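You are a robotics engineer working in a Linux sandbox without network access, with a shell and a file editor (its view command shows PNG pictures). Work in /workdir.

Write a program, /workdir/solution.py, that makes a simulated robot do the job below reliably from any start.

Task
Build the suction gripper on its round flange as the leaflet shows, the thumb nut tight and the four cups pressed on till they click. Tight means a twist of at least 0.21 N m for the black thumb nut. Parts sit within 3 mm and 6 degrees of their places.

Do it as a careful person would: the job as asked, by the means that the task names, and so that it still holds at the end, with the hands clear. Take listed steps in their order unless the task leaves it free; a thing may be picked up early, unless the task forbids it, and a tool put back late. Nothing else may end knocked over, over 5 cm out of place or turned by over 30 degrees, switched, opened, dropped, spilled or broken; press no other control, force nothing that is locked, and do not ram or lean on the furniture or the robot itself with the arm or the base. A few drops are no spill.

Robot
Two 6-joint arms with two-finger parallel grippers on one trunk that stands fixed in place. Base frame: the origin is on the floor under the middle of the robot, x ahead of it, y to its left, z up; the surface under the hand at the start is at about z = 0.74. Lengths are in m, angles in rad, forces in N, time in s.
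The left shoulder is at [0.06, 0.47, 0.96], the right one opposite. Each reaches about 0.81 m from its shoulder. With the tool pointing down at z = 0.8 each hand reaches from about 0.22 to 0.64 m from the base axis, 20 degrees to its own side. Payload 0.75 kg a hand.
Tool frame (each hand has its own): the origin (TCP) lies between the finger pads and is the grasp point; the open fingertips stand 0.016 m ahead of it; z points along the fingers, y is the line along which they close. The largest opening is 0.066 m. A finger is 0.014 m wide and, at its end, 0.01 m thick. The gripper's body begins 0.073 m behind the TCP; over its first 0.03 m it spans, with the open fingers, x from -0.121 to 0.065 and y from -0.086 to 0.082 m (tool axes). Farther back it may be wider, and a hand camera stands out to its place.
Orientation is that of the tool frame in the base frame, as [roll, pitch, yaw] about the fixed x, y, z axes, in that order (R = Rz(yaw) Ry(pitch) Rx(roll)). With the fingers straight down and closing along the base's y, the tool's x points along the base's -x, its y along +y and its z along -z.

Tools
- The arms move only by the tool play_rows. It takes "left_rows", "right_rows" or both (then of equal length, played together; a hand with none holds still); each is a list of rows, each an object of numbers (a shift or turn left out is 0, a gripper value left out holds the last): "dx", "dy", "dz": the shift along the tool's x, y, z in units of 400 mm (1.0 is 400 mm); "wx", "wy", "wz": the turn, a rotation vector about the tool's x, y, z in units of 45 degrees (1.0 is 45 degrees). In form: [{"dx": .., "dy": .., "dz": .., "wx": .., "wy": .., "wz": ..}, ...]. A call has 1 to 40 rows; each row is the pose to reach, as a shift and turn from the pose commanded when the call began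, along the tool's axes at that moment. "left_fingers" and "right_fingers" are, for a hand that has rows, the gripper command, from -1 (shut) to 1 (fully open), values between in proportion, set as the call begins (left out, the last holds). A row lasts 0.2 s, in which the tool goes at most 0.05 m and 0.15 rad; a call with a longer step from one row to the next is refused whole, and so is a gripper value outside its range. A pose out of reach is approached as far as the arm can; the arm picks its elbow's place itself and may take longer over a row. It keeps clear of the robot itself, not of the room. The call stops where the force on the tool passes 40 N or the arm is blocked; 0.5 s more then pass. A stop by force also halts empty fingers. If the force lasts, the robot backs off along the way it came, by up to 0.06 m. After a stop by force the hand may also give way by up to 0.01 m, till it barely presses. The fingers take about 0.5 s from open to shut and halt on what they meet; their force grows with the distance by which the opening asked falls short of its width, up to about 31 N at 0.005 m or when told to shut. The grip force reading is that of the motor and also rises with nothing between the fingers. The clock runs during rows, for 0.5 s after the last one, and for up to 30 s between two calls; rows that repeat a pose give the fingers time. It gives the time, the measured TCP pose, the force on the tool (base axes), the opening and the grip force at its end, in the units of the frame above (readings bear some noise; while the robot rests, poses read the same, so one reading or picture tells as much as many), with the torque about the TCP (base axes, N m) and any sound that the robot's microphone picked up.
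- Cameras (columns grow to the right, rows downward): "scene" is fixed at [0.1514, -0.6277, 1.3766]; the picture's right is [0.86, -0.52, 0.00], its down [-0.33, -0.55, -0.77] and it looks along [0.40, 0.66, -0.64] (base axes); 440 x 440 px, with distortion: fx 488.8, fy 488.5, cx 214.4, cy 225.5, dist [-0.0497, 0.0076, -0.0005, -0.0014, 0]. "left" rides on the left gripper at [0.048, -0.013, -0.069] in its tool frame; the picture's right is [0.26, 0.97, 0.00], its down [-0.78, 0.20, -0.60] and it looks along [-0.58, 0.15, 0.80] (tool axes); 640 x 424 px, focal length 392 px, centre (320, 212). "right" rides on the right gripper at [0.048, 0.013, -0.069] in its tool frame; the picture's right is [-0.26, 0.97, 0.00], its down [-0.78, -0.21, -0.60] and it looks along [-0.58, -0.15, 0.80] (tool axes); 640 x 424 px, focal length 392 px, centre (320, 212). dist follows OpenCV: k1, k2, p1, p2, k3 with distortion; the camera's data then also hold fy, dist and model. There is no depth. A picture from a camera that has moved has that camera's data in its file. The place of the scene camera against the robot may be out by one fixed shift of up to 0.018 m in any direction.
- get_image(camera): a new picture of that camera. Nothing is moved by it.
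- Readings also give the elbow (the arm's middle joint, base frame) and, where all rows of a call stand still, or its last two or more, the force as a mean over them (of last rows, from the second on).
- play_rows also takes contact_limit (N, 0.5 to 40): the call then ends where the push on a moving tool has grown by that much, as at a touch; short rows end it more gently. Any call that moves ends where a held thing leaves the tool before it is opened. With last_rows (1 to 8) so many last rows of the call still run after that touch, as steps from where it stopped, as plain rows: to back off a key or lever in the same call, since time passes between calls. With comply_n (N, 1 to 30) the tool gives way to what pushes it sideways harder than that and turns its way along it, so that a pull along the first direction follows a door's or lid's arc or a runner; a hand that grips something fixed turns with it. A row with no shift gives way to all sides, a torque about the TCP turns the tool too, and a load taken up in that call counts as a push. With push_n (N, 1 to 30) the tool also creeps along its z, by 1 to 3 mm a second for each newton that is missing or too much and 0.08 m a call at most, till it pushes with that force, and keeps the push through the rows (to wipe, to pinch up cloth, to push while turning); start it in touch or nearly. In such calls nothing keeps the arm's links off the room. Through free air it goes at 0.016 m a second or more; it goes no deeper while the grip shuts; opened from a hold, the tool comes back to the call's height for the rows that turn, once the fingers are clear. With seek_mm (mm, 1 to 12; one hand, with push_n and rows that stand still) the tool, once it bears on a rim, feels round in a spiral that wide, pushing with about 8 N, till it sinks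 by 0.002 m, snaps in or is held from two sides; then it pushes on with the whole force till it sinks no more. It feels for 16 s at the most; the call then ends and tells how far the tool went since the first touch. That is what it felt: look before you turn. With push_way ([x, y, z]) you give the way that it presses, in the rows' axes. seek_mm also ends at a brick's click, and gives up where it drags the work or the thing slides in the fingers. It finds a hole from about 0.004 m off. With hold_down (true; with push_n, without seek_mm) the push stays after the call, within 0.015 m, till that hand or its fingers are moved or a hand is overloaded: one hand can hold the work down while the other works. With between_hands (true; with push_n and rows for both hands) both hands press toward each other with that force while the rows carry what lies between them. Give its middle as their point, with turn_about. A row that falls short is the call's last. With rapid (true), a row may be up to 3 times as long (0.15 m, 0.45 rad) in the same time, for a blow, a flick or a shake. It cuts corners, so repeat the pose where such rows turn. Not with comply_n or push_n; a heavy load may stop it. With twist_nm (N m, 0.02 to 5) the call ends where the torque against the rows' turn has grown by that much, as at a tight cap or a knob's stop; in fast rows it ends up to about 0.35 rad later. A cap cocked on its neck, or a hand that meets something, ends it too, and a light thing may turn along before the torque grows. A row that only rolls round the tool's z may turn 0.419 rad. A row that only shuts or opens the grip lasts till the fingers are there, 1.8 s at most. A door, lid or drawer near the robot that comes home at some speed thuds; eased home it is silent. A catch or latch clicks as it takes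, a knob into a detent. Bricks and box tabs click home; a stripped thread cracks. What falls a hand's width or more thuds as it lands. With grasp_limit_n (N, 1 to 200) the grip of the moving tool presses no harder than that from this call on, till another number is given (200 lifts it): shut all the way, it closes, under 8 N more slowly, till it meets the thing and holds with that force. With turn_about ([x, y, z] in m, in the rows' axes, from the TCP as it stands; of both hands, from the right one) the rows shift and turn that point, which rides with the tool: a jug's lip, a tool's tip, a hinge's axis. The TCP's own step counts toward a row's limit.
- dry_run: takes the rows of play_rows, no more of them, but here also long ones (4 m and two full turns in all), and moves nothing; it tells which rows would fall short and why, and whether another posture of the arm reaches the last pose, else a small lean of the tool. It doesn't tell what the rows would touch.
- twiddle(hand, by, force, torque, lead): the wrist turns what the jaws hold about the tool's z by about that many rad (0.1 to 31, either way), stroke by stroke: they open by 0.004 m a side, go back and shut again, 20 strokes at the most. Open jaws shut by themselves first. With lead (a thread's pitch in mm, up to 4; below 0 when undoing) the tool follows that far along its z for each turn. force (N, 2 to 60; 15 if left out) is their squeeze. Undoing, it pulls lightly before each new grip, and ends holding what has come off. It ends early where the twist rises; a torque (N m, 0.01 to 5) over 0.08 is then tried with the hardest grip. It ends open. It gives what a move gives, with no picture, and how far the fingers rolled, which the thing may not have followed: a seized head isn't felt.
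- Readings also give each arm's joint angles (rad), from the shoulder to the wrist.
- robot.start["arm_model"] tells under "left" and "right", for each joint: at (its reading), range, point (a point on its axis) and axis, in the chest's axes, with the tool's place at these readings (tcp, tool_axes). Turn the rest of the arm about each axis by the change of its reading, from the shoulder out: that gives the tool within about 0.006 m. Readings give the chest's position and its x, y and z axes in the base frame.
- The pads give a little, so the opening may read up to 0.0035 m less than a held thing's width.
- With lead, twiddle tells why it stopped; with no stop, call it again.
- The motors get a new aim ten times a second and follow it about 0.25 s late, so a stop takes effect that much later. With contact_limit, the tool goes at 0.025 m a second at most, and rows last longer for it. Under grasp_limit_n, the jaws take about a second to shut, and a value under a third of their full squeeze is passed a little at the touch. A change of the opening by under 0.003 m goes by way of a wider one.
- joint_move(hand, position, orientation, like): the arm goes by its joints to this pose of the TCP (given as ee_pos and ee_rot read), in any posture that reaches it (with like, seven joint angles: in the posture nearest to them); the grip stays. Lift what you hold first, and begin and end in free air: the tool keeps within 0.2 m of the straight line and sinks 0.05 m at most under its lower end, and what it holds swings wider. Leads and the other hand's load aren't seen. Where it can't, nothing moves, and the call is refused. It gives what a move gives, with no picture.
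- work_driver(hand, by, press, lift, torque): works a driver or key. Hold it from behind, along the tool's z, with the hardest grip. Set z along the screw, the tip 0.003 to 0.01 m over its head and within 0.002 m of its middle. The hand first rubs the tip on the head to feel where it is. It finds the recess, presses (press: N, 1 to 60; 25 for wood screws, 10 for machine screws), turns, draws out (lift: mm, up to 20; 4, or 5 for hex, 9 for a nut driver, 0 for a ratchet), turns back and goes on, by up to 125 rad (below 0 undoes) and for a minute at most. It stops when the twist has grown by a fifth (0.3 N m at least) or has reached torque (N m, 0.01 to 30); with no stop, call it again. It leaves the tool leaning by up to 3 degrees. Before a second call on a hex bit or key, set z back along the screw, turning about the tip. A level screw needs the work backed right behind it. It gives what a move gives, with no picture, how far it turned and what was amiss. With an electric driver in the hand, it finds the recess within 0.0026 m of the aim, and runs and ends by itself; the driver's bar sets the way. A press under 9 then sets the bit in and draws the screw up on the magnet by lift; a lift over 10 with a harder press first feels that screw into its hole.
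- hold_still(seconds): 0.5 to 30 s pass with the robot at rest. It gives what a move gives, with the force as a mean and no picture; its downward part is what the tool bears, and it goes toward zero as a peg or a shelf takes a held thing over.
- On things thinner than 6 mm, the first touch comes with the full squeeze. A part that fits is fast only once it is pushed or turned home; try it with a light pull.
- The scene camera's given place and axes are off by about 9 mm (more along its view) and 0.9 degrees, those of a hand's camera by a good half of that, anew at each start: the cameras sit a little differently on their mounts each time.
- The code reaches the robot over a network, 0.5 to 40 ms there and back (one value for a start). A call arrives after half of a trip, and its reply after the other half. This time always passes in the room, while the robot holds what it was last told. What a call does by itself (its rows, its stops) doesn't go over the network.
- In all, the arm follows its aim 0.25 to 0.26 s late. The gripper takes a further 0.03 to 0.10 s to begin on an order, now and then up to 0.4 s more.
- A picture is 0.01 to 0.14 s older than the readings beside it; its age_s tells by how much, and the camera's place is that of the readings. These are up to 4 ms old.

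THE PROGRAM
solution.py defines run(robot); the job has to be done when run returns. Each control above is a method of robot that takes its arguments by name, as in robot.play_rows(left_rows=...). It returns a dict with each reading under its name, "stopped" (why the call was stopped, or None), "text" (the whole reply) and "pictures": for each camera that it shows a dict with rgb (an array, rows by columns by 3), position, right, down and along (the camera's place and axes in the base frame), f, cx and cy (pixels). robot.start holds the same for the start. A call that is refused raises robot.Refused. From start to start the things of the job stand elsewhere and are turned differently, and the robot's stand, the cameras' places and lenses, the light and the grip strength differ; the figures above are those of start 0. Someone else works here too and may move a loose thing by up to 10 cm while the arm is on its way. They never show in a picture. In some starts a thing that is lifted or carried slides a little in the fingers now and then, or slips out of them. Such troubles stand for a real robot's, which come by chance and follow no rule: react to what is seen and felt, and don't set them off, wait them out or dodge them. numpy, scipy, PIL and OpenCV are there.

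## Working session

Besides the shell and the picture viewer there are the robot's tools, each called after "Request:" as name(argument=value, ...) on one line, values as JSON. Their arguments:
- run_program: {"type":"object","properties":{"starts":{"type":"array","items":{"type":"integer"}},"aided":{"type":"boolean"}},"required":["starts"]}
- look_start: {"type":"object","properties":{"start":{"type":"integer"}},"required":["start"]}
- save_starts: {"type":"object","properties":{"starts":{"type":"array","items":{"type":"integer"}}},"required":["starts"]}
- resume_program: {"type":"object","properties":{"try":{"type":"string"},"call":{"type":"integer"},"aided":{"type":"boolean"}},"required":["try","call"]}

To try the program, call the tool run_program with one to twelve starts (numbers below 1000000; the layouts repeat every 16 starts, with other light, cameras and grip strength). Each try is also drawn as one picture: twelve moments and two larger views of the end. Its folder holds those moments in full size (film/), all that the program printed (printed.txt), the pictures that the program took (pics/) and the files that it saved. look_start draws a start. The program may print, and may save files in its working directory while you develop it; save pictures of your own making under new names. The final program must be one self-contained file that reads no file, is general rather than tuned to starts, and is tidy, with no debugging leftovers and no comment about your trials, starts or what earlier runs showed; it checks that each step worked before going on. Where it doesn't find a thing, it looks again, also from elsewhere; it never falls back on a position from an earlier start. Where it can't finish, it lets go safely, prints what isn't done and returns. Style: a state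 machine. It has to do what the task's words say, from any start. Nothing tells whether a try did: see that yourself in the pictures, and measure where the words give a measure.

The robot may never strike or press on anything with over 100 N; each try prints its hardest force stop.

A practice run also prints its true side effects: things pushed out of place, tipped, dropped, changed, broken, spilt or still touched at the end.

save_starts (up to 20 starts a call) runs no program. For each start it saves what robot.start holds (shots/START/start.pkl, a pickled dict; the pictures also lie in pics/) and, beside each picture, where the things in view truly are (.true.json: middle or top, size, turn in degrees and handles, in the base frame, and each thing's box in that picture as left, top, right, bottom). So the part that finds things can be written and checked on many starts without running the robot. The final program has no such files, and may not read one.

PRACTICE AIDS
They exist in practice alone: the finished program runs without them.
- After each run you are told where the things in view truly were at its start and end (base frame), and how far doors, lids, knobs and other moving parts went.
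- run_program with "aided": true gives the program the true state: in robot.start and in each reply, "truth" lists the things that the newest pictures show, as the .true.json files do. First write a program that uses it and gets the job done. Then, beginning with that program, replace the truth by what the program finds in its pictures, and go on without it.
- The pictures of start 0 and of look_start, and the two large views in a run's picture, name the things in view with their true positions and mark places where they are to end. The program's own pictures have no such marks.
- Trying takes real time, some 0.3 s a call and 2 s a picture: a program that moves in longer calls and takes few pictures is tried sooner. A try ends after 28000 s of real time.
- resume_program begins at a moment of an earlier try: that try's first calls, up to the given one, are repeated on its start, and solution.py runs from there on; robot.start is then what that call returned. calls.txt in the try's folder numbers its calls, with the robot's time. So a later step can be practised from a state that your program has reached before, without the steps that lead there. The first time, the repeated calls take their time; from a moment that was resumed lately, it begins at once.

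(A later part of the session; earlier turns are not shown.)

```bash
cd /workdir; cat src/f_arm.py; cat dev/core.py; cat dev/wrap_drop.py dev/wrap.py
```

```text
# ---------------------------------------------------------------- arms

# Spread of an arm's errors: base shift, base tilt, joint zeros, camera shift, camera turn.
ERROR_SPREAD = np.r_[6, 5, 2, np.radians([0.35, 0.35, 1.2, 0.15, 0.15, 3.5, 2.5, 1.5]),
                     7, 5, 7, np.radians([0.6, 0.6, 0.7])]
# How far each joint's aim has to lead it when it turns back, stands and turns on; and the misses not worth a move.
LEADS = np.array([[-3.3, -46, -12, -3, -4.5, -3.3], [0, -23, -4, 0, 0, 0], [3.3, -4, 3, 3, 4, 3.3]]) / 1000
NEAR_ENOUGH = np.array([1.2, 1.5, 1.5, 1, 1, 3]) / 1000
STIFFNESS = np.array([160, 230, 260, 50, 70, 20]) * 1000.0     # N mm a rad
WIDEST = 66.0
MOST_TWIST = 0.42   # N m
TOUCHING, PRESSING = 4.0, 8.0       # upward forces: one that is hardly the joints' friction, and one that surely isn't


class Arm:
    """One arm, moved in true coordinates by way of its calibration."""

    def __init__(self, robot, side):
        self.robot, self.side = robot, side
        self.reply = robot.start
        self.errors = np.zeros(len(ERROR_SPREAD))
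        self.expected = self.errors.copy()              # what is known of them before any part is seen
        self.certainty = np.diag(ERROR_SPREAD ** -2)
        self.white = np.full(3, 130.0)
        self.aim = self.joints      # the joint angles last commanded, as far as they are known
        self.load = 0.0             # the weight in the hand, if it is worth mentioning
        self.clicked = False        # whether a click was heard while this arm was at work
        picture = robot.start["pictures"][side]
        u, _, v = np.linalg.svd(np.c_[picture["right"], picture["down"], picture["along"]])
        self.given_mount = inv(read_pose(robot.start, side)) @ pose(u @ v, np.array(picture["position"]) * 1000)

    # calibration

    def base(self, errors):
        R, shoulder = rot(np.r_[errors[3:5], 0]), SHOULDER[self.side]
        return pose(R, shoulder + errors[:3] - R @ shoulder)

    def tool_at(self, joints, errors=None):
        errors = self.errors if errors is None else errors
        return self.base(errors) @ forward(self.side, joints + errors[5:11])

    def mount(self, errors=None):
        return nudged(self.given_mount, (self.errors if errors is None else errors)[11:])

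    def sensitivity(self, joints):
        """How the camera's pose changes with each of the errors."""
        camera, steps = self.tool_at(joints) @ self.mount(), ERROR_SPREAD * 1e-3
        return np.array([gap(camera, self.tool_at(joints, e) @ self.mount(e))
                         for e in self.errors + np.diag(steps)]).T / steps

    def joints_for(self, T):
        return inverse(self.side, inv(self.base(self.errors)) @ T) - self.errors[5:11]

    def slopes(self, point):
        """For each joint, the twist that it gives the tool about that point of it."""
        q, at = self.joints, pose(None, point)
        return np.array([gap(self.tool_at(q) @ at, self.tool_at(q + step) @ at) for step in 1e-4 * np.eye(6)]).T * 1e4

    def slack(self, T):
        """How far the pose keeps the joints from their limits and the arm from being straight."""
        q = self.joints_for(T)
        return min((q - JOINT_LOW).min(), (JOINT_HIGH - q).min(), q[2] - 0.3, q[4] - 0.15)

    def facing(self, p, lean=0.0, roll=0.0):
        """The pose at p that leans away from the shoulder; at roll 0 the camera is on the shoulder's side."""
        return pose(rot_z(heading(np.asarray(p) - SHOULDER[self.side])) @ rot_y(-lean) @ rot_z(roll) @ DOWN, p)

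    # readings

    @property
    def joints(self):
        return inverse(self.side, read_pose(self.reply, self.side))

    @property
    def tool(self):
        return self.tool_at(self.joints)

    @property
    def opening(self):
        return self.reply[self.side + "_gripper_width"] * 1000

    @property
    def force(self):
        return np.array(self.reply[self.side + "_ft_force"])

    @property
    def torque(self):
        return np.array(self.reply[self.side + "_wrist_torque"])

    def listen(self, reply):
        self.clicked |= any(sound in reply["text"].partition("heard:")[2] for sound in ("snap", "click"))
        return reply

    # motion

    def play(self, path, opening=None, **options):
        """Plays joint aims as rows. Returns False if a touch or a limit ended them early."""
        options = dict(options)
        if opening is not None:
            options[self.side + "_fingers"] = float(np.clip(2 * opening / WIDEST - 1, -1, 1))
        path = self.fill(path)
        while len(path):
            start, rows = inv(forward(self.side, self.aim)), []
            for q in path[:40]:
                step = start @ forward(self.side, q)
                turn = rotvec(step[:3, :3])
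                if rows and norm(turn) > 2.7:
                    break
                rows.append(dict(zip(("dx", "dy", "dz", "wx", "wy", "wz"),
                                     np.r_[step[:3, 3] / 400, turn / deg(45)].tolist())))
            self.reply = self.listen(self.robot.play_rows(**{self.side + "_rows": rows}, **options))
            if self.reply["stopped"] or any(words in self.reply["text"] for words in ("now the measured", "out of reach")):
                self.aim = self.joints
                return False
            self.aim, path = np.array(path[len(rows) - 1]), path[len(rows):]
        return True

    def fill(self, path):
        """The path with further aims put in wherever a step is too long for one row."""
        filled = [self.aim]
        for q in path:
            last = filled[-1]
            step = gap(forward(self.side, last), forward(self.side, q))
            count = math.ceil(max(norm(step[:3]) / 46, norm(step[3:]) / 0.14, np.abs(q - last).max() / 0.3, 1))
            filled += [last + (q - last) * (k + 1) / count for k in range(count)]
        return filled[1:]

    def straight(self, start, end, pace=40.0):
        """Joint aims that take the TCP along a straight line, at most pace mm a row."""
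        A, B = self.tool_at(start), self.tool_at(end)
        swing = rotvec(turn_onto(A[:3, 2], B[:3, 2]))
        turn = norm(swing) + abs(end[5] - start[5]) + abs(end[0] - start[0]) + abs(end[3] - start[3])
        rise = (start[1] - end[1]) / 0.03 if self.load else 0
        count = math.ceil(max(norm(B[:3, 3] - A[:3, 3]) / pace, turn / 0.13, rise, 1))
        path = []
        for u in np.arange(1, count + 1) / count:
            q = self.joints_for(pose(rot(swing * u) @ A[:3, :3], A[:3, 3] + (B[:3, 3] - A[:3, 3]) * u))
            path.append(np.r_[q[:5], start[5] + (end[5] - start[5]) * u])
        return path

    def follow(self, path, push=None, **options):
        """Takes the joints along the path, leading each by as much as its friction holds it back.

        With a push (N) the shoulder bears down all the way, and the joints are braced for that much more force.
        """
        at, aims = self.joints, []
        brace = self.slopes(TIP)[2] * (self.load - (push or 0)) / STIFFNESS
        for q in path:
            way = (np.sign(q - at) * (np.abs(q - at) > NEAR_ENOUGH)).astype(int)
            at = np.where(way, q, at)
            if push is not None:
                way[1] = 1
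            leads = LEADS[way + 1, range(6)]
            leads[1] *= norm(forward(self.side, at)[:2, 3] - SHOULDER[self.side][:2]) / 500
            aims.append(np.clip(at + leads + brace, JOINT_LOW, JOINT_HIGH))
        if not self.play(aims + aims[-1:], **options):
            return False
        if self.force[2] + self.load < (PRESSING if push is None else TOUCHING):
            miss = self.joints - at     # it tells that the commanded pose is not quite where it was thought to be
            self.aim = self.aim + 0.6 * np.clip(miss, -0.03, 0.03) * ((way != 0) | (np.abs(miss) > 0.003))
        return True

    def move(self, *poses, pace=40.0, **options):
        path = [self.joints]
        for T in poses:
            path += self.straight(path[-1], self.joints_for(T), min(pace, 25) if self.load else pace)
        return self.heave(path[1:]) if self.load else self.follow(path[1:], **options)

    def heave(self, path):
        """Follows the path step by step and waits for the shoulder, which can only just raise a load."""
        for q in path:
            for _ in range(4):
                if not self.follow([q]):
                    return False
                log('      heave', ((self.joints - q) * 1000).round(), 'z %.0f' % self.tool[2, 3], 'lev %.0f' % leverage(self, self.tool))  # dev
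                if self.joints[1] < q[1] + 0.018:
                    break
            else:
                return False
        return True

    def steer(self, T, point, push=None, swings=np.zeros((1, 6))):
        """Takes a point of the tool down to where it is in the pose T, and then through the swings about there.

        Only the shoulder and the wrist move: they alone can make small steps without turning back far.
        """
        weights, level = np.array([1, 1, 1, 30, 30, 30]), [0, 1, 3, 4, 5]
        J = self.slopes(point) * weights[:, None]
        miss = gap(self.tool @ pose(None, point), T @ pose(None, point)) * weights
        down = max((np.linalg.pinv(J[:, [1, 3, 4, 5]]) @ miss)[0], 0)
        wrists = (miss - J[:, 1] * down + swings * weights)[:, level] @ np.linalg.pinv(J[level, 3:]).T
        return self.follow([self.joints + np.r_[0, down, 0, wrist] for wrist in wrists], push)

    def jump(self, T):
        """Goes to a pose in free air by the joints; after that the commanded pose is known exactly."""
        self.aim = self.joints_for(T)
        T = forward(self.side, self.aim)
        angles = [math.atan2(T[2, 1], T[2, 2]), -math.asin(T[2, 0]), math.atan2(T[1, 0], T[0, 0])]
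        self.reply = self.robot.joint_move(hand=self.side, position=(T[:3, 3] / 1000).tolist(), orientation=angles,
                                           like=self.reply[self.side + "_joint angles"])

    def roll(self, angle, pace, push):
        """Rolls the hand clockwise while it pushes down. Returns the twist that was reached."""
        turns = np.linspace(0, angle, 1 + math.ceil(angle / pace))
        free = self.follow([self.joints + np.r_[np.zeros(5), turn] for turn in turns], push, twist_nm=MOST_TWIST)
        log('   roll', free, 'q5 %.2f' % self.joints[5], 'z %.1f' % self.tool[2, 3], state(self), tail(self))  # dev
        return self.torque[2] if free else MOST_TWIST

    def grip(self, opening, rows=4):
        """Eases off whatever the tool presses on and sets the fingers."""
        self.follow([self.joints])
        self.follow([self.joints] * rows, opening=opening)

    def look(self):
        return self.view(self.listen(self.robot.get_image(camera=self.side))["pictures"][self.side])

    def view(self, picture):
        view = View(picture, self.side, self.joints, self.opening)
        self.place(view)
        view.balance(self.white)
        self.white = view.white
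        return view

    def place(self, view):
        view.tool = self.tool_at(view.joints)
        view.camera = view.tool @ self.mount()
        view.cover_fingers()
        view.camera = nudged(view.camera, view.slip)

    def find_white(self, views):
        """Takes the commonest colour in the views for that of the mat."""
        pixels = np.vstack([view.sample() for view in views])
        pixels = pixels[pixels[:, 1] > 0.5 * np.median(pixels[:, 1])]
        hues = hue(pixels)
        commonest = max(hues[::50], key=lambda trial: (norm(hues - trial, axis=1) < 0.06).sum())
        self.white = np.median(pixels[norm(hues - commonest, axis=1) < 0.1], 0) / MAT
        for view in views:
            view.balance(self.white)

    def find_mount(self, views):
        """Places the camera on the hand by the fully open fingers, which alone stay sharp in the mean picture."""
        mean = np.mean([view.rgb for view in views], 0).astype(np.uint8)
        view = View(dict(self.robot.start["pictures"][self.side], rgb=mean), self.side, self.joints, WIDEST)
        view.camera, tool = self.given_mount, np.eye(4)
        self.errors, self.certainty = np.zeros(len(ERROR_SPREAD)), np.diag(ERROR_SPREAD ** -2)
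        fingers = both_fingers(FINGER_EDGES, WIDEST)
        edges = np.vstack(fingers)
        uv, normals = view.trace(edges, tool)
        shifts = np.repeat([view.best_shift(finger, tool, 60)[1] for finger in fingers], len(FINGER_EDGES), 0)
        match = Match(edges[:, :3], uv + shifts, normals, len(edges))
        prior = np.diag(ERROR_SPREAD[11:] ** -2)
        for reach in (60, 60, 12, 8, 5, 3, 2, 2):
            if reach < 60:
                match = view.match(edges, tool, reach)
            H, b = view.equations(match, tool, reach / 4)
            A = -carry(view.eye, np.zeros(3))
            self.errors[11:] -= np.linalg.solve(A.T @ H @ A + prior, A.T @ b + prior @ self.errors[11:])
            view.camera = self.mount()
        self.expected = self.errors.copy()
        self.certainty[11:, 11:] += A.T @ H @ A

import glob,pickle,os
for _f in sorted(glob.glob('/workdir/src/[a-y]_*.py')): exec(compile(open(_f).read(),_f,'exec'),globals())
np.set_printoptions(precision=3,suppress=True,linewidth=170)
def kind_of(n):
    for k,w in(('flange','gripper flange'),('frame','cup frame'),('gasket','gasket'),('board','parts board'),('cup','suction cup'),('washer','thick washer'),('nut','thumb nut'),('pin','dowel'),('rest','rest block')):
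        if w in n: return k
def true_things(tr):
    return [Thing(kind_of(t['name']),pose(rot_z(deg(t['yaw'])),[t['centre'][0]*1000,t['centre'][1]*1000,t['foot_top_z'][0]*1000])) for t in tr if kind_of(t['name'])]
def dots(im,uv,col=(255,0,255),sc=1,r=12):
    for u,v in uv:
        if abs(u)<3000 and abs(v)<3000: cv2.circle(im,(int(((u+.5)*sc-.5)*16),int(((v+.5)*sc-.5)*16)),r,col,-1,cv2.LINE_AA,4)
def tile(ims,cols=3,sc=1,out='/workdir/pics/a.png'):
    ims=list(ims)
    while len(ims)%cols: ims.append(0*ims[0])
    cv2.imwrite(out,cv2.resize(np.vstack([np.hstack(ims[i:i+cols]) for i in range(0,len(ims),cols)])[...,::-1],None,fx=sc,fy=sc,interpolation=cv2.INTER_AREA))
def old_views(run):
    L=pickle.load(open(f'/workdir/runs/{run}/log.pkl','rb')); out=[]
    for tag,r,x in L:
        if tag.startswith('pic') and 'scene' not in tag:
            h=tag[4:]; out.append(View(r['pictures'][h],h,inverse(h,read_pose(x,h)),x[h+'_gripper_width']*1000)); out[-1].read=x
    return L,out
def camnom(h):
    s=1 if h=='left' else -1
    u,_,v=np.linalg.svd(np.array([[.2562*s,.9666,0],[-.7755,.2055*s,-.597],[-.577,.153*s,.802]]).T)
    return pose(u@v,[47.9,-12.9*s,-69.2])

RUNS={1:'007_start1',**{k:f'008_start{k}' for k in(16,19,21,22,23,26,27,28,29,30,31)}}
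class Fake:
    def __init__(s,start): s.start=start
def survey_data(st):
    out,start=pickle.load(open(f'/workdir/runs/{RUNS[st]}/views.pkl','rb')); return out,start
def truth_of(st):
    d={}
    for f in glob.glob(f'/workdir/shots/{st%16}/pics/*.true.json'):
        import json; j=json.load(open(f))
        for t in (j if isinstance(j,list) else j['things']): d[t['name'],tuple(np.round(t['centre'],2))]=t
    return list(d.values())
def load_survey(st):
    out,start=survey_data(st); arms={h:Arm(Fake(start),h) for h in('left','right')}; V=[]
    for h,a in arms.items():
        W=[]
        for p,side,q,o in out:
            if side==h and o>60:
                v=View(p,h,q,o); W.append(v)
        a.find_mount(W)
        for v in W: a.place(v)
        V+=W
    return arms,V

import time
MOST_CALLS=[1800,4500]
LOG=[None]
def log(*a):
    if LOG[0]: print(*a,file=LOG[0],flush=True)
class Counted:
    def __init__(s,robot,n=0): s.r,s.n,s.start,s.Refused=robot,n,robot.start,robot.Refused; s.f=open('replies.txt','w'); s.t=0; s.t0=time.time()
    def __getattr__(s,k):
        if k.startswith('__'): raise AttributeError(k)
        def call(**kw):
            if s.n>MOST_CALLS[0] or time.time()-s.t0>MOST_CALLS[1]: raise TimeoutError('dev guard')
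            r=getattr(s.r,k)(**kw); s.n+=1; s.last=r; s.t=r.get('t',s.t)
            print('#',s.n,k,{a:(len(b) if a.endswith('rows') and isinstance(b,list) else b) for a,b in kw.items()},file=s.f)
            if k!='get_image': print('  ',' | '.join(l for l in r['text'].split('\n') if not any(w in l for w in('joint angles','elbow','chest','_ee_','wrist_torque','joints allow','mean force','grip_force')))[:700],file=s.f)
            s.f.flush(); return r
        return call
def checkpoint(robot,state,name=None):
    import copyreg,io
    class P(pickle.Pickler):
        def persistent_id(s,o): return 'robot' if o is robot else None
    with open(f'ck_{name or robot.n}.pkl','wb') as f: P(f).dump((robot.n,state))
    log('checkpoint',name,robot.n)
def restore(robot,path):
    class U(pickle.Unpickler):
        def persistent_load(s,p): return robot
    n,state=U(open('/workdir/runs/'+path,'rb')).load()
    if robot is not None: robot.n=n
    return state
def _vstate(s): return {k:v for k,v in s.__dict__.items() if k not in('smooth','_flow','_colours','unexplained')}
def _vset(s,d): s.__dict__.update(d); s.unexplained=1.0; s._flow,s._colours={},{}; s.smooth=cv2.GaussianBlur(np.sqrt(s.rgb.astype(np.float32)+8)*22,(0,0),0.7)
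View.__getstate__=_vstate; View.__setstate__=_vset
def overlay(v,things,sc=1):
    im=cv2.resize(v.rgb,None,fx=sc,fy=sc,interpolation=cv2.INTER_CUBIC) if sc!=1 else v.rgb.copy()
    for t in filter(v.sees,things): dots(im,v.project(apply(t.pose,v.facing(t,things)[:,:3])),sc=sc)
    return im
def guarded(fn):
    def run(robot):
        LOG[0]=open('log.txt','w')
        try: fn(Counted(robot))
        except Exception as e:
            import traceback; log(traceback.format_exc()); print("ERR",repr(e)[:200])
    return run
SURVEY=[(270,320,940,-15,30),(280,360,920,-20,-45),(380,230,960,5,-95),(470,310,900,-20,30),(420,120,920,-20,30),(500,40,930,25,105),(270,30,930,-15,-15)]
def do_survey(robot):
    arms={h:Arm(robot,h) for h in('left','right')}; V=[a.view(robot.start['pictures'][h]) for h,a in arms.items()]
    for h,s in(('left',1),('right',-1)): arms[h].jump(arms[h].facing((300,s*400,1000)))
    for h,s in(('left',1),('right',-1)):
        a=arms[h]
        for x,y,z,l,r in SURVEY: a.move(a.facing((x,s*y,z),deg(l),deg(s*r))); V.append(a.look())
        a.move(a.facing((300,s*400,1000)))
    S=Scene(arms); S.study(V); return S,V
def at_tip(R,p): return pose(R,np.asarray(p,float)-R@TIP)
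def down(yaw): return rot_z(yaw)@DOWN
def state(a): return 'F %s M %s w %.1f g %.0f'%(a.force.round(1),a.torque.round(2),a.opening,a.reply[a.side+'_grip_force'])
SNAPS=[]
def snap(a,things):
    v=a.look(); SNAPS.append((v,[Thing(t.kind,t.pose.copy()) for t in things])); pickle.dump(SNAPS,open('snaps.pkl','wb')); return v

def err(a,P,pt=TIP): return (rot_z(-a.joints[0])@(apply(a.tool,pt)-apply(P,pt))).round(1)
def tail(a): return ' | '.join(l for l in a.reply['text'].split('\n') if l and not l.startswith(('t:','left_','right_','chest','left joints','right joints','stops so')))[:300]
def keep(v,things):
    import copy
    w=copy.copy(v) if 0 else View.__new__(View); w.__dict__.update(_vstate(v)); n=len(SNAPS); SNAPS.append(0); log('     [snap %d]'%n)
    os.makedirs('snaps',exist_ok=True); w.rgb=cv2.imencode('.jpg',w.rgb,[1,95])[1]; w.blind=np.packbits(w.blind)
    pickle.dump((w.__dict__,[(t.kind,t.pose.copy()) for t in things]),open('snaps/%d.pkl'%n,'wb'))
def load_snap(run,n):
    d,th=pickle.load(open(f'/workdir/runs/{run}/snaps/{n}.pkl','rb')); d['rgb']=cv2.imdecode(d['rgb'],1); d['blind']=np.unpackbits(d['blind']).reshape(424,640)>0
    v=View.__new__(View); _vset(v,d); return v,[Thing(k,T,lean_of(T)>.05) for k,T in th]
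def desc(e):
    if e.cost==math.inf: return 'none'
    sl=math.degrees(math.acos(np.clip(-e.grasp.hold[2,2],-1,1))) if e.grasp else 0
    return '%s %-6s (%d,%d) cost %.1f take %.1f lean %d open %d slant %d -> %s'%(e.arm.side[0],e.thing.kind,*e.thing.middle[:2],e.cost,e.take.cost,math.degrees(math.pi-lean_of(e.take.tool)),e.take.opening-(e.grasp.width if e.grasp else 0),sl,'seat' if e.seat else ('shove ' if not e.grasp else 'drag ')+str(e.shift.round()) if e.shift is not None else '%s %d'%(e.spot.round(),math.degrees(lean_of(e.left))))

import gzip,copy
def _astate(s):
    d=dict(s.__dict__); d['robot']=None; d['reply']={k:v for k,v in s.reply.items() if k!='pictures'}; return d
Arm.__getstate__=_astate
DUMPS=[0]
def dump(job):
    if not LOG[0] or LOG[0].name!='log.txt': return
    os.makedirs('jobs',exist_ok=True); r=job.robot; job.robot=None
    pickle.dump(job,gzip.open('jobs/%d.gz'%DUMPS[0],'wb',compresslevel=1)); job.robot=r; log('     [snap job %d]'%DUMPS[0]); DUMPS[0]+=1
def load_job(run,n):
    J=pickle.load(gzip.open(f'/workdir/runs/{run}/jobs/{n}.gz')); J.planner.__dict__.setdefault('tried',[]); J.scene.__dict__.setdefault('glaring',[]); return J
FORCE={}

def with_drops(job,kinds,rng):
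    """dev: lets go of one part of each of these kinds at a random moment of its carry."""
    kinds=list(kinds); left=[None]; plain=Arm.play
    def play(arm,path,opening=None,**o):
        if job.hold is None or arm is not job.arm or job.thing.kind not in kinds: left[0]=None; return plain(arm,path,opening,**o)
        if left[0] is None: left[0]=int(rng.integers(4,60))
        path=list(path)
        if left[0]>=len(path): left[0]-=len(path); return plain(arm,path,opening,**o)
        k=left[0]; left[0]=None; kinds.remove(job.thing.kind)
        if k: plain(arm,path[:k],opening,**o)
        rest=(path[k:]+path[-1:]*3)[:3]
        log('  FORCED DROP',job.thing.kind,(arm.tool@job.hold)[:3,3].round())
        plain(arm,rest,arm.opening+5); plain(arm,rest[-1:]*4,0); arm.aim=arm.joints
        return False
    Arm.play=play
def start_no(): return int(os.getcwd().split('start')[-1])
def drops_over(job,kinds,rng,radius=42):
    """dev: lets go of one part of each of these kinds somewhere over the flange."""
    kinds=list(kinds); plain=Job.align
    def align(self):
        if self.thing.kind not in kinds: return plain(self)
        kinds.remove(self.thing.kind); arm=self.arm; a=rng.uniform(0,6.3); r=rng.uniform(2,radius)
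        seat=self.errand.seat; T=shifted(self.over_seat(max(seat.entry+rng.uniform(14,40),STUD_TOP+12-seat.place[2]-46*(seat.base=='frame'))),(r*math.cos(a),r*math.sin(a),0))
        self.travel(arm,T); log('  FORCED DROP',self.thing.kind,(arm.tool@self.hold)[:3,3].round(),'off',self.off_seat().round())
        arm.play([arm.aim]*2,arm.opening+5); arm.play([arm.aim]*4,0)
        return self.recover
    Job.align=align
def flips(job,n):
    left=[n]; plain=Job.plan
    def plan(self,seat):
        if seat.kind=='nut' and left[0] and not seat.part and self.loose('nut'):
            t=self.loose('nut')[0]
            if t.pose[2,2]>-.9: left[0]-=1; t.pose=t.pose@flipped('nut'); t.tipped=True; log('  FORCED FLIP')
        return plain(self,seat)
    Job.plan=plan
import sys,os; sys.path.insert(0,'/workdir/dev')
import core, numpy as np
@core.guarded
def run(robot):
    n=core.start_no(); rng=np.random.default_rng(n); J=core.Job(robot); core.MOST_CALLS[:]=1300,3000
    over,flight,flips=[(['pin','gasket','cup'],['washer'],0),(['washer','cup'],['pin'],1),(['pin','frame','nut'],['cup'],0),(['cup'],['pin'],2)][n%4]
    core.with_drops(J,flight,rng); core.drops_over(J,over,rng); core.flips(J,flips); J.run()
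import sys,os; sys.path.insert(0,'/workdir/dev')
import core
@core.guarded
def run(robot): core.Job(robot).run()
```

```bash
cd /workdir; cat src/c_view.py; sed -n 120,211p src/b_shapes.py; cat dev/q5.py dev/q1.py dev/ed.py
```

```text
# ---------------------------------------------------------------- pictures and edge fitting


TABLE = 740.0
CELL = 2.0      # the chart is a picture of the table from above, with columns along x and rows along y
CHART_FROM, CHART_SIZE = np.array([120.0, -620.0]), (370, 620)
CHART_X, CHART_Y = (CHART_FROM[k] + CELL * np.arange(CHART_SIZE[k]) for k in (0, 1))
MAT = np.array([0.81, 1.0, 0.85])   # the colour of the mat against a grey that is as light


def hue(rgb):
    return np.log(rgb[..., ::2] / rgb[..., 1:2])


@dataclass
class Match:
    """Model points, the picture edges found for them, and those edges' normals."""
    points: np.ndarray
    found: np.ndarray
    normals: np.ndarray
    tried: int


class View:
    """One picture of a hand camera, with the joint readings at which it was taken."""

    def __init__(self, picture, side, joints, opening):
        self.side, self.joints, self.opening = side, joints, opening
        self.rgb = np.ascontiguousarray(picture["rgb"])
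        self.f = picture["f"]
        self.centre = np.array([picture["cx"], picture["cy"]]) - 0.5
        self.size = np.array(self.rgb.shape[1::-1])
        self.camera = np.eye(4)
        self.tool = np.eye(4)
        self.blind = np.zeros(self.rgb.shape[:2], bool)
        self.unexplained = 1.0      # 0 where the edges of known things are to be left out of a search
        self.slip = np.zeros(6)     # what the camera's pose differs by from the arm's model
        self.white = np.ones(3)     # what the camera reads for a grey as light as the mat
        self.smooth = cv2.GaussianBlur(np.sqrt(self.rgb.astype(np.float32) + 8) * 22, (0, 0), 0.7)
        self._flow, self._colours = {}, {}

    def cover_fingers(self):
        cover = np.zeros(self.blind.shape, np.uint8)
        for corners in both_fingers(FINGER, self.opening):
            hull = cv2.convexHull(np.rint(self.project(apply(self.tool, corners))).astype(np.int32))
            cv2.fillConvexPoly(cover, hull, 1)
        self.blind = cv2.dilate(cover, np.ones((7, 7), np.uint8)) > 0

    def cover(self, things):
        self.blind = self.blind | self.silhouettes(things, 4)
        self._flow, self._colours = {}, {}

    def explain(self, things):
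        """Lets the edges of these things bear out no other."""
        marks = np.zeros(self.blind.shape, np.uint8)
        for thing in filter(self.sees, things):
            edges = self.facing(thing, things, True)
            ends = edges[:, None, :3] + np.array([[-2], [2]]) * edges[:, None, 3:]
            cv2.polylines(marks, np.rint(self.project(apply(thing.pose, ends))).astype(np.int32), False, 1, 5)
        self.unexplained, self._flow = marks[..., None] == 0, {}

    def sample(self):
        """The colours of some pixels all over the picture."""
        return cv2.blur(self.rgb, (5, 5))[::6, ::6][~self.blind[::6, ::6]] + 1.0

    def balance(self, white):
        """Refines that guess of the white by the mat, if enough of it is in view."""
        pixels = self.sample()
        mat = pixels[(norm(hue(pixels) - hue(white * MAT), axis=1) < 0.12) & (pixels[:, 1] > 0.35 * white[1])]
        self.white, self._colours = np.median(mat, 0) / MAT if len(mat) > 600 else white, {}

    def coloured(self, name):
        if not self._colours:
            levels = self.rgb / self.white.astype(np.float32)
            levels = np.where(self.rgb > 247, np.maximum.reduce(cv2.split(levels))[..., None], levels)  # overexposed
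            r, g, b = cv2.split(cv2.GaussianBlur(levels, (0, 0), 1.0))
            grey = (np.abs(r - g) < 0.1 * g + 0.02) & (np.abs(b - g) < 0.13 * g + 0.02)
            self._colours = {
                "mat": (g > 1.11 * r) & (g > 1.05 * b),
                "orange": (r > 1.24 * g) & (b < (0.4 + 0.12 * g) * g) & (r > 0.4),
                "red": (r > 1.75 * g) & (b > 0.6 * g) & (r > 0.35),
                "blue": (b > 1.3 * g) & (b > 1.7 * r) & (b > 0.25),
                "wood": (r > 1.1 * g) & (r < 1.7 * g) & (b > 0.47 * g) & (b < 0.85 * g),
                "black": grey & (g < 0.72),
                "metal": grey & (g > 0.5)}
        return self._colours[name] & ~self.blind

    def tint(self, colour):
        """2 on or next to that colour, 0 behind the fingers, 1 elsewhere."""
        if ("tint", colour) not in self._colours:
            grown = cv2.dilate(self.coloured(colour).astype(np.uint8), np.ones((7, 7), np.uint8))
            self._colours["tint", colour] = (grown + 1) * ~self.blind
        return self._colours["tint", colour]

    @property
    def eye(self):
        return self.camera[:3, 3]

    def pixels(self, local):
        return self.centre + self.f * local[..., :2] / np.maximum(local[..., 2:], 1.0)

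    def project(self, points):
        return self.pixels(apply(inv(self.camera), points))

    def rays(self, uv):
        uv = np.asarray(uv, float)
        return np.concatenate([(uv - self.centre) / self.f, np.ones_like(uv[..., :1])], -1) @ self.camera[:3, :3].T

    def on_level(self, uv, z):
        """Where the rays through the pixels meet the level z."""
        d = self.rays(uv)
        return self.eye + d * (z - self.eye[2]) / np.minimum(d[..., 2:], -1e-3)

    def at(self, image, uv):
        ij = np.minimum(np.maximum(uv + 0.5, 0), self.size - 1).astype(int)
        return image[ij[..., 1], ij[..., 0]]

    def shows(self, uv, margin=3):
        """Which pixels are in the picture and not behind a finger."""
        return ((uv > margin) & (uv < self.size - 1 - margin)).all(-1) & ~self.at(self.blind, uv)

    def flow(self, blur):
        """Edge directions as complex numbers of twice the angle; their size is 1 on clear edges."""
        if blur not in self._flow:
            gx = cv2.Sobel(self.smooth, cv2.CV_32F, 1, 0) / 8 * self.unexplained
            gy = cv2.Sobel(self.smooth, cv2.CV_32F, 0, 1) / 8 * self.unexplained
            xx, xy, yy = (cv2.GaussianBlur(a.sum(2), (0, 0), blur) for a in (gx * gx, gx * gy, gy * gy))
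            self._flow[blur] = ((xx - yy + 2j * xy) / (xx + yy + 16 / blur) * ~self.blind).astype(np.complex64)
        return self._flow[blur]

    def trace(self, edges, T):
        """Pixels and picture normals of edge points that are given in the frame T."""
        local = inv(self.camera) @ T
        uv = self.pixels(apply(local, edges[:, :3]))
        along = unit(self.pixels(apply(local, edges[:, :3] + 0.1 * edges[:, 3:])) - uv)
        return uv, along[:, ::-1] * (-1, 1)

    def facing(self, thing, others=(), seams=False):
        """The edge points of the thing that neither it nor the others hide."""
        edges = thing.shape.contours(apply(inv(thing.pose), self.eye), seams)
        for other in self.in_front(thing, others):
            into = inv(other.pose)
            edges = edges[~other.shape.hides(apply(into @ thing.pose, edges[:, :3]), apply(into, self.eye))]
        return edges[apply(inv(self.camera) @ thing.pose, edges[:, :3])[:, 2] > 30]

    def in_front(self, thing, others):
        """Those of the others that may hide some of the thing."""
        things = [thing] + [other for other in others if other is not thing]
        rays = np.array([t.middle for t in things]) - self.eye
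        spread = np.array([t.shape.size for t in things]) / norm(rays, axis=1)
        overlap = norm(unit(rays) - unit(rays[0]), axis=1) < 1.1 * (spread + spread[0])
        return [other for other, near in zip(things[1:], overlap[1:]) if near]

    def match(self, edges, T, reach):
        """Looks across each edge, up to reach pixels, for the nearest clear step in colour."""
        uv, normals = self.trace(edges, T)
        seen = self.shows(uv)
        edges, uv, normals = edges[seen], uv[seen], normals[seen]
        if not len(uv):
            return Match(edges[:, :3], uv, normals, 0)
        steps = np.arange(-reach - 1, reach + 1.01, 0.5)
        grid = (uv[:, None] + normals[:, None] * steps[:, None]).astype(np.float32)
        along = (normals[:, None, ::-1] * (-1, 1)).astype(np.float32)
        profile = sum(cv2.remap(self.smooth, grid + k * along, None, cv2.INTER_LINEAR,
                                borderMode=cv2.BORDER_REPLICATE) for k in (-1, 0, 1)) / 3
        slope, steps = norm(profile[:, 2:] - profile[:, :-2], axis=2), steps[1:-1]
        peak = slope[:, 1:-1] * ((slope[:, 1:-1] >= slope[:, 2:]) & (slope[:, 1:-1] >= slope[:, :-2]))
        best = (np.minimum(peak, 25 + 0.1 * peak) * np.exp(-1.4 * (steps[1:-1] / reach) ** 2)).argmax(1)
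        k = np.arange(len(best))
        a, b, c = slope[k, best], slope[k, best + 1], slope[k, best + 2]
        offset = steps[best + 1] + 0.5 * np.clip(0.5 * (a - c) / (a - 2 * b + c - 1e-9), -0.5, 0.5)
        found = uv + normals * offset[:, None]
        good = (peak[k, best] > 4.5) & self.shows(found)
        return Match(edges[good, :3], found[good], normals[good], len(uv))

    def misfit(self, match, T):
        """The pixel errors of a match, and their derivatives by a nudge of T."""
        arms = match.points @ T[:3, :3].T
        local = apply(inv(self.camera), arms + T[:3, 3])
        errors = ((self.pixels(local) - match.found) * match.normals).sum(1)
        depth = local[:, 2:]
        slope = self.f / depth * np.c_[match.normals, -(match.normals * local[:, :2]).sum(1, keepdims=True) / depth]
        slope = slope @ self.camera[:3, :3].T
        return errors, np.c_[slope, np.cross(arms, slope)]

    def equations(self, match, T, scale):
        """Robust normal equations of a match for a nudge of T."""
        errors, J = self.misfit(match, T)
        weights = 1 / (1 + (errors / scale) ** 2) / (1 + scale ** 2)
        return J.T @ (J * weights[:, None]), J.T @ (weights * errors)

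    def best_shift(self, edges, T, reach):
        """The score and the pixel shift at which the edges best line up with the picture."""
        uv, normals = self.trace(edges, T)
        near = (np.abs(uv - self.centre) < self.size / 2 + reach / 2).all(1)
        if near.sum() < 8:
            return 0.0, np.zeros(2)
        every = 1 + near.sum() // 250
        uv, normals = uv[near][::every], normals[near][::every]
        stride = 1 if reach <= 12 else 2
        steps = np.arange(-reach, reach + 1, stride)
        pad = 2 * reach + 2
        flow = np.pad(self.flow(float(stride)), pad)
        ij = np.rint(uv).astype(int) + pad
        turn = ((normals[:, 0] - 1j * normals[:, 1]) ** 2).astype(np.complex64)
        scores = np.einsum("k,kij->ij", turn, flow[ij[:, 1, None, None] + steps[:, None],
                                                   ij[:, 0, None, None] + steps]).real
        scores *= 1 - 0.08 * (steps[:, None] ** 2 + steps ** 2) / reach ** 2
        i, j = np.unravel_index(scores.argmax(), scores.shape)
        return float(scores[i, j]) * every, np.array([steps[j], steps[i]], float)

    def support(self, thing, others, offsets, blur):
        """For each offset of the thing: how many of its edge points the picture bears out, and how many it shows."""
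        edges = self.facing(thing, others)
        if not len(edges):
            return np.zeros((2, len(offsets)))
        edges = edges[::1 + len(edges) * len(offsets) // 12000]
        normals = self.trace(edges, thing.pose)[1]
        points = apply(inv(self.camera) @ thing.pose, edges[:, :3]).T.astype(np.float32)
        x, y, z = points[:, None] + (offsets @ self.camera[:3, :3]).T.astype(np.float32)[:, :, None]
        z = np.maximum(z, 1) / np.float32(self.f)
        u, v = x / z + np.float32(self.centre[0]), y / z + np.float32(self.centre[1])
        flow = cv2.remap(self.flow(blur).view(np.float32).reshape(*self.blind.shape, 2), u, v, cv2.INTER_NEAREST)
        tint = cv2.remap(self.tint(KINDS[thing.kind].colour), u, v, cv2.INTER_NEAREST)
        weights = np.array([0, KINDS[thing.kind].off_colour, 1], np.float32)[tint]
        turn = (normals[:, 0] + 1j * normals[:, 1]) ** 2
        return ((flow[..., 0] * weights) @ turn.real + (flow[..., 1] * weights) @ turn.imag), (tint > 0).sum(1)

    def sees(self, thing):
        local = apply(inv(self.camera) @ thing.pose, thing.shape.skin[::5])
        return bool((self.shows(self.pixels(local)) & (local[:, 2] > 30) & (local[:, 2] < 520)).any())

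    def silhouettes(self, things, margin):
        cover = np.zeros(self.blind.shape, np.uint8)
        for thing in filter(self.sees, things):
            for skin in thing.shape.skins:
                uv = np.clip(self.project(apply(thing.pose, skin)), -3000, 3000)
                cv2.fillConvexPoly(cover, cv2.convexHull(np.rint(uv).astype(np.int32)), 1)
        return cv2.dilate(cover, np.ones((2 * margin + 1,) * 2, np.uint8)) > 0

    def from_above(self, image, z):
        """The image laid out on the chart of the table, as if all in it were at the level z."""
        to_camera = inv(self.camera)[:3] @ np.array([[CELL, 0, CHART_FROM[0]], [0, CELL, CHART_FROM[1]],
                                                     [0, 0, z], [0, 0, 1]])
        lens = np.array([[self.f, 0, self.centre[0]], [0, self.f, self.centre[1]], [0, 0, 1]])
        columns, rows = (np.arange(count, dtype=np.float32) for count in CHART_SIZE)
        a, b, c = to_camera[2].astype(np.float32)
        depth = a * columns + b * rows[:, None] + c
        laid = cv2.warpPerspective(image.astype(np.float32), lens @ to_camera, CHART_SIZE,
                                   flags=cv2.INTER_LINEAR | cv2.WARP_INVERSE_MAP)
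        return laid * (np.maximum(np.minimum(2.6 - depth / 200, 1), 0) * (depth > 30))[..., None]

    def blobs(self, kind):
        """Middle pixels of the patches in full view that have the colour and size of that kind of thing."""
        looks = KINDS[kind]
        _, labels, stats, middles = cv2.connectedComponentsWithStats(self.coloured(looks.colour).astype(np.uint8))
        for k in np.flatnonzero(stats[1:, 4] > 20) + 1:
            a, b, c = self.on_level(middles[k] + [(0, 0), (1, 0), (0, 1)], TABLE + looks.level)
            if 0.6 < stats[k, 4] * norm(np.cross(b - a, c - a)) / looks.area < 1.7 and norm(a - self.eye) < 450:
                patch = (labels == k).astype(np.uint8)
                rim = np.argwhere(cv2.dilate(patch, np.ones((9, 9), np.uint8)) > patch)[:, ::-1]
                if self.shows(rim, 0).all() and self.at(self.coloured("mat"), rim).mean() > 0.25:
                    yield middles[k]
        cones=[c for x, y in BARBS for c in ((x, y, 6.05, 6.05, 17, 24.9), (x, y, 3.4, 3.4, 24.9, 35.3),
                                             (x, y, 7.5, 7.5, 12.6, 17))], period=math.pi),
    "washer": Shape([ring(0, 0, 4, 12, 1.5), ring(0, 0, 4, 4.1, 1.2)], cones=[(0, 0, 12, 12, 0, 4)]),
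    "nut": Shape([ring(0, 0, 15, 15.7), ring(0, 0, 3.5, 15.7), ring(0, 0, 0, 8.3), ring(0, 0, 15, 4, 1.2),
                  ring(0, 0, 0, 4, 1.2)], cones=[(0, 0, 15.7, 15.7, 3.5, 15), (0, 0, 8.3, 8.3, 0, 3.5)]),
    "cup": Shape([ring(0, 0, 27.4, 16.6), ring(0, 0, 15.5, 14.2), ring(0, 0, 0, 8.35)],
                 cones=[(0, 0, 8.35, 8.35, 0, 12.5), (0, 0, 8.35, 14.2, 12.5, 15.5),
                        (0, 0, 14.2, 7.7, 15.5, 19.3), (0, 0, 7.7, 16.6, 19.3, 27.4)],
                 bore=ring(0, 0, 20.15, 2.9, 0.8)),
    "board": Shape(
        [outline(-100, 100, -60, 60, 8, 4), outline(-90, -0.2, -45, -21, 17.8, 4), outline(46, 57.7, -52, -15, 17.8, 4)]
        + [ring(x, -33, 17.8, 4.5) for x in (-70, -25)],
        boxes=[(-100, 100, -60, 60, 0, 8), (-90, -0.2, -45, -21, 8, 17.8), (46, 57.7, -52, -15, 8, 17.8)],
        cones=[(x, y, 3.5, 3.5, 8, 17.8) for x, y in BOARD_PEGS], period=2 * math.pi),
    "rest": Shape([outline(-21.9, 21.9, -19.8, 19.8, 13.8), uprights(-21.9, 21.9, -19.8, 19.8, 0, 13.8)],
                  boxes=[(-21.9, 21.9, -19.8, 19.8, 0, 13.8)], period=math.pi),
}


@dataclass
class Kind:
    """How things of one kind show in a picture, and how they may lie."""
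    count: int
    colour: str
    level: float        # the height of the coloured patch
    area: float         # and its size
    tips: tuple = ()    # the angles (degrees) by which one may lie tipped, besides upright
    clear: float = 0.7          # the support beyond which no other pose need be tried
    off_colour: float = 0.3     # what an edge counts that lacks the colour
    doubt: float = 0.12         # by how much the support of a tipped one is marked down


KINDS = {
    "board": Kind(1, "wood", 8, 24000),
    "flange": Kind(1, "metal", 14, 9500),
    "frame": Kind(1, "blue", 9, 7200, (12, 25, 90, 180), 0.55, 0.6),
    "gasket": Kind(1, "red", 5, 2500, (15, 30, 45, 65, 85)),
    "cup": Kind(4, "orange", 19, 1050, (70, 180, 35, 110, 145)),
    "rest": Kind(1, "wood", 9, 2200, (), 0.6),
    "nut": Kind(1, "black", 9, 1000, (90, 180, 20, 45), 0.55, 0.7),
    "washer": Kind(1, "metal", 3, 450, (20, 45, 70)),
    "pin": Kind(2, "metal", 29.5, 55, (90, 65), 0.5, 0.8, -0.06),
}


@dataclass(eq=False)
class Thing:
    kind: str
    pose: np.ndarray
    tipped: bool = False
    riders: list = field(default_factory=list)      # the parts mounted on it

    @property
    def shape(self):
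        return SHAPES[self.kind]

    @property
    def middle(self):
        return apply(self.pose, self.shape.middle)

    @property
    def skin(self):
        return apply(self.pose, self.shape.skin)

    @property
    def group(self):
        return [self] + self.riders

    def distance(self, points, skip=0):
        return self.shape.distance(apply(inv(self.pose), points), skip)

    def put(self, T):
        """Gives the thing a new pose; its riders go along."""
        motion = T @ inv(self.pose)
        for thing in self.riders:
            thing.pose = motion @ thing.pose
        self.pose = T


# One finger in the tool frame, with y counted from its pad: its corners and its sharpest edges.
TIP = np.array([0.0, 0.0, 16.2])    # the middle between the fingertips
FINGER = np.array([(-1.6, 0, 16.2), (8.3, 0, 16.2), (8.3, 2, 16.2), (-1.6, 2, 16.2), (14.3, 15.3, -14),
                   (-28.4, 7.4, -58), (8.3, 7.4, -58), (23, 34.7, -58), (-28.4, 34.7, -58)])
FINGER_EDGES = np.vstack([line((-2.3, 0.15, 14.2), (-18.29, 4.6, -30), 1.5), line((0, 0, 16.24), (7, 0, 16.24), 0.6),
                          line((8.87, 3.33, 13), (14.25, 15.25, -14), 1.2)])


def both_fingers(points, opening):
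    """Points of one finger (with or without tangents), placed on either finger."""
    placed = points.copy()
    placed[:, 1] += opening / 2
    return placed, placed * np.array([1, -1, 1, 1, -1, 1])[:points.shape[1]]
from q2 import *
ims=[]
def row(r,ns,p,half=50):
    for n in ns:
        v,t=load_snap(r,n); ims.append(cv2.resize(crop(v,t,p,half,3,False),(260,260)))
import re
def finds(r):
    out=[];f=False
    for l in open(f'/workdir/runs/{r}/log.txt'):
        if l.startswith('=='): 
            f=l.startswith('== find ')
            if f: out.append([])
        m=re.search(r'snap (\d+)',l)
        if m and f: out[-1].append(int(m[1]))
    return out
if __name__=='__main__':
    F=finds('030_start1010'); G=finds('030_start1012')
    row('030_start1010',F[0],(335,37,786)); row('030_start1010',F[3],(386,130,786)); row('030_start1010',F[1],(590,-180,752)); row('030_start1010',F[2],(378,152,764))
    row('030_start1010',F[5],(349,75,786)); row('030_start1012',G[0],(310,0,786)); row('030_start1012',G[3],(350,-373,786))
    tile(ims,6,1)
from core import *
import sys
def case(run,ns,job=0):
    J=load_job(run,job); V=[load_snap(run,n)[0] for n in ns]; S=J.scene; S.things=load_snap(run,ns[0])[1]
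    return S,V
if __name__=='__main__':
  for r,ns,at in [('029_start125',(8,9,10),(334,142)),('029_start117',(14,15,16),(256,-38)),('029_start127',(37,38,39),(291,50)),('029_start112',(30,31,32),(303,63))]:
    S,V=case(r,ns); S.things=[t for t in S.things if not(t.kind=='pin' and t.tipped)]
    print(r,[t.middle.round() for t in S.all('pin')])
    sp=S.spots('pin',V,6); print(np.array(sp).tolist())
    for xy in sp[:3]+[np.array(at,float)]:
        t0=time.time(); a,sa=S.try_at('pin',xy,V,(0,)); b,sb=S.try_at('pin',xy,V,(90,65))
        print('  ',xy,'up %.2f'%sa,a.middle.round(1),'tip %.2f'%sb,b.middle.round(1),'%.0f'%math.degrees(lean_of(b.pose)),'low %.1f'%b.skin[:,2].min(),'%.1fs'%(time.time()-t0))
def sub(f,a,b,n=1):
    f='/workdir/src/'+{'A':'a_math','B':'b_shapes','C':'c_view','F':'f_arm','G':'g_scene','H':'h_plan','K':'k_job'}[f]+'.py'
    s=open(f).read(); assert s.count(a)==n,(f,a,s.count(a)); open(f,'w').write(s.replace(a,b))
def cut(f,a,b,new):
    f='/workdir/src/'+{'A':'a_math','B':'b_shapes','C':'c_view','F':'f_arm','G':'g_scene','H':'h_plan','K':'k_job'}[f]+'.py'
    s=open(f).read(); assert s.count(a)==1,(a,s.count(a)); i=s.index(a); j=s.index(b,i); open(f,'w').write(s[:i]+new+s[j:])
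```

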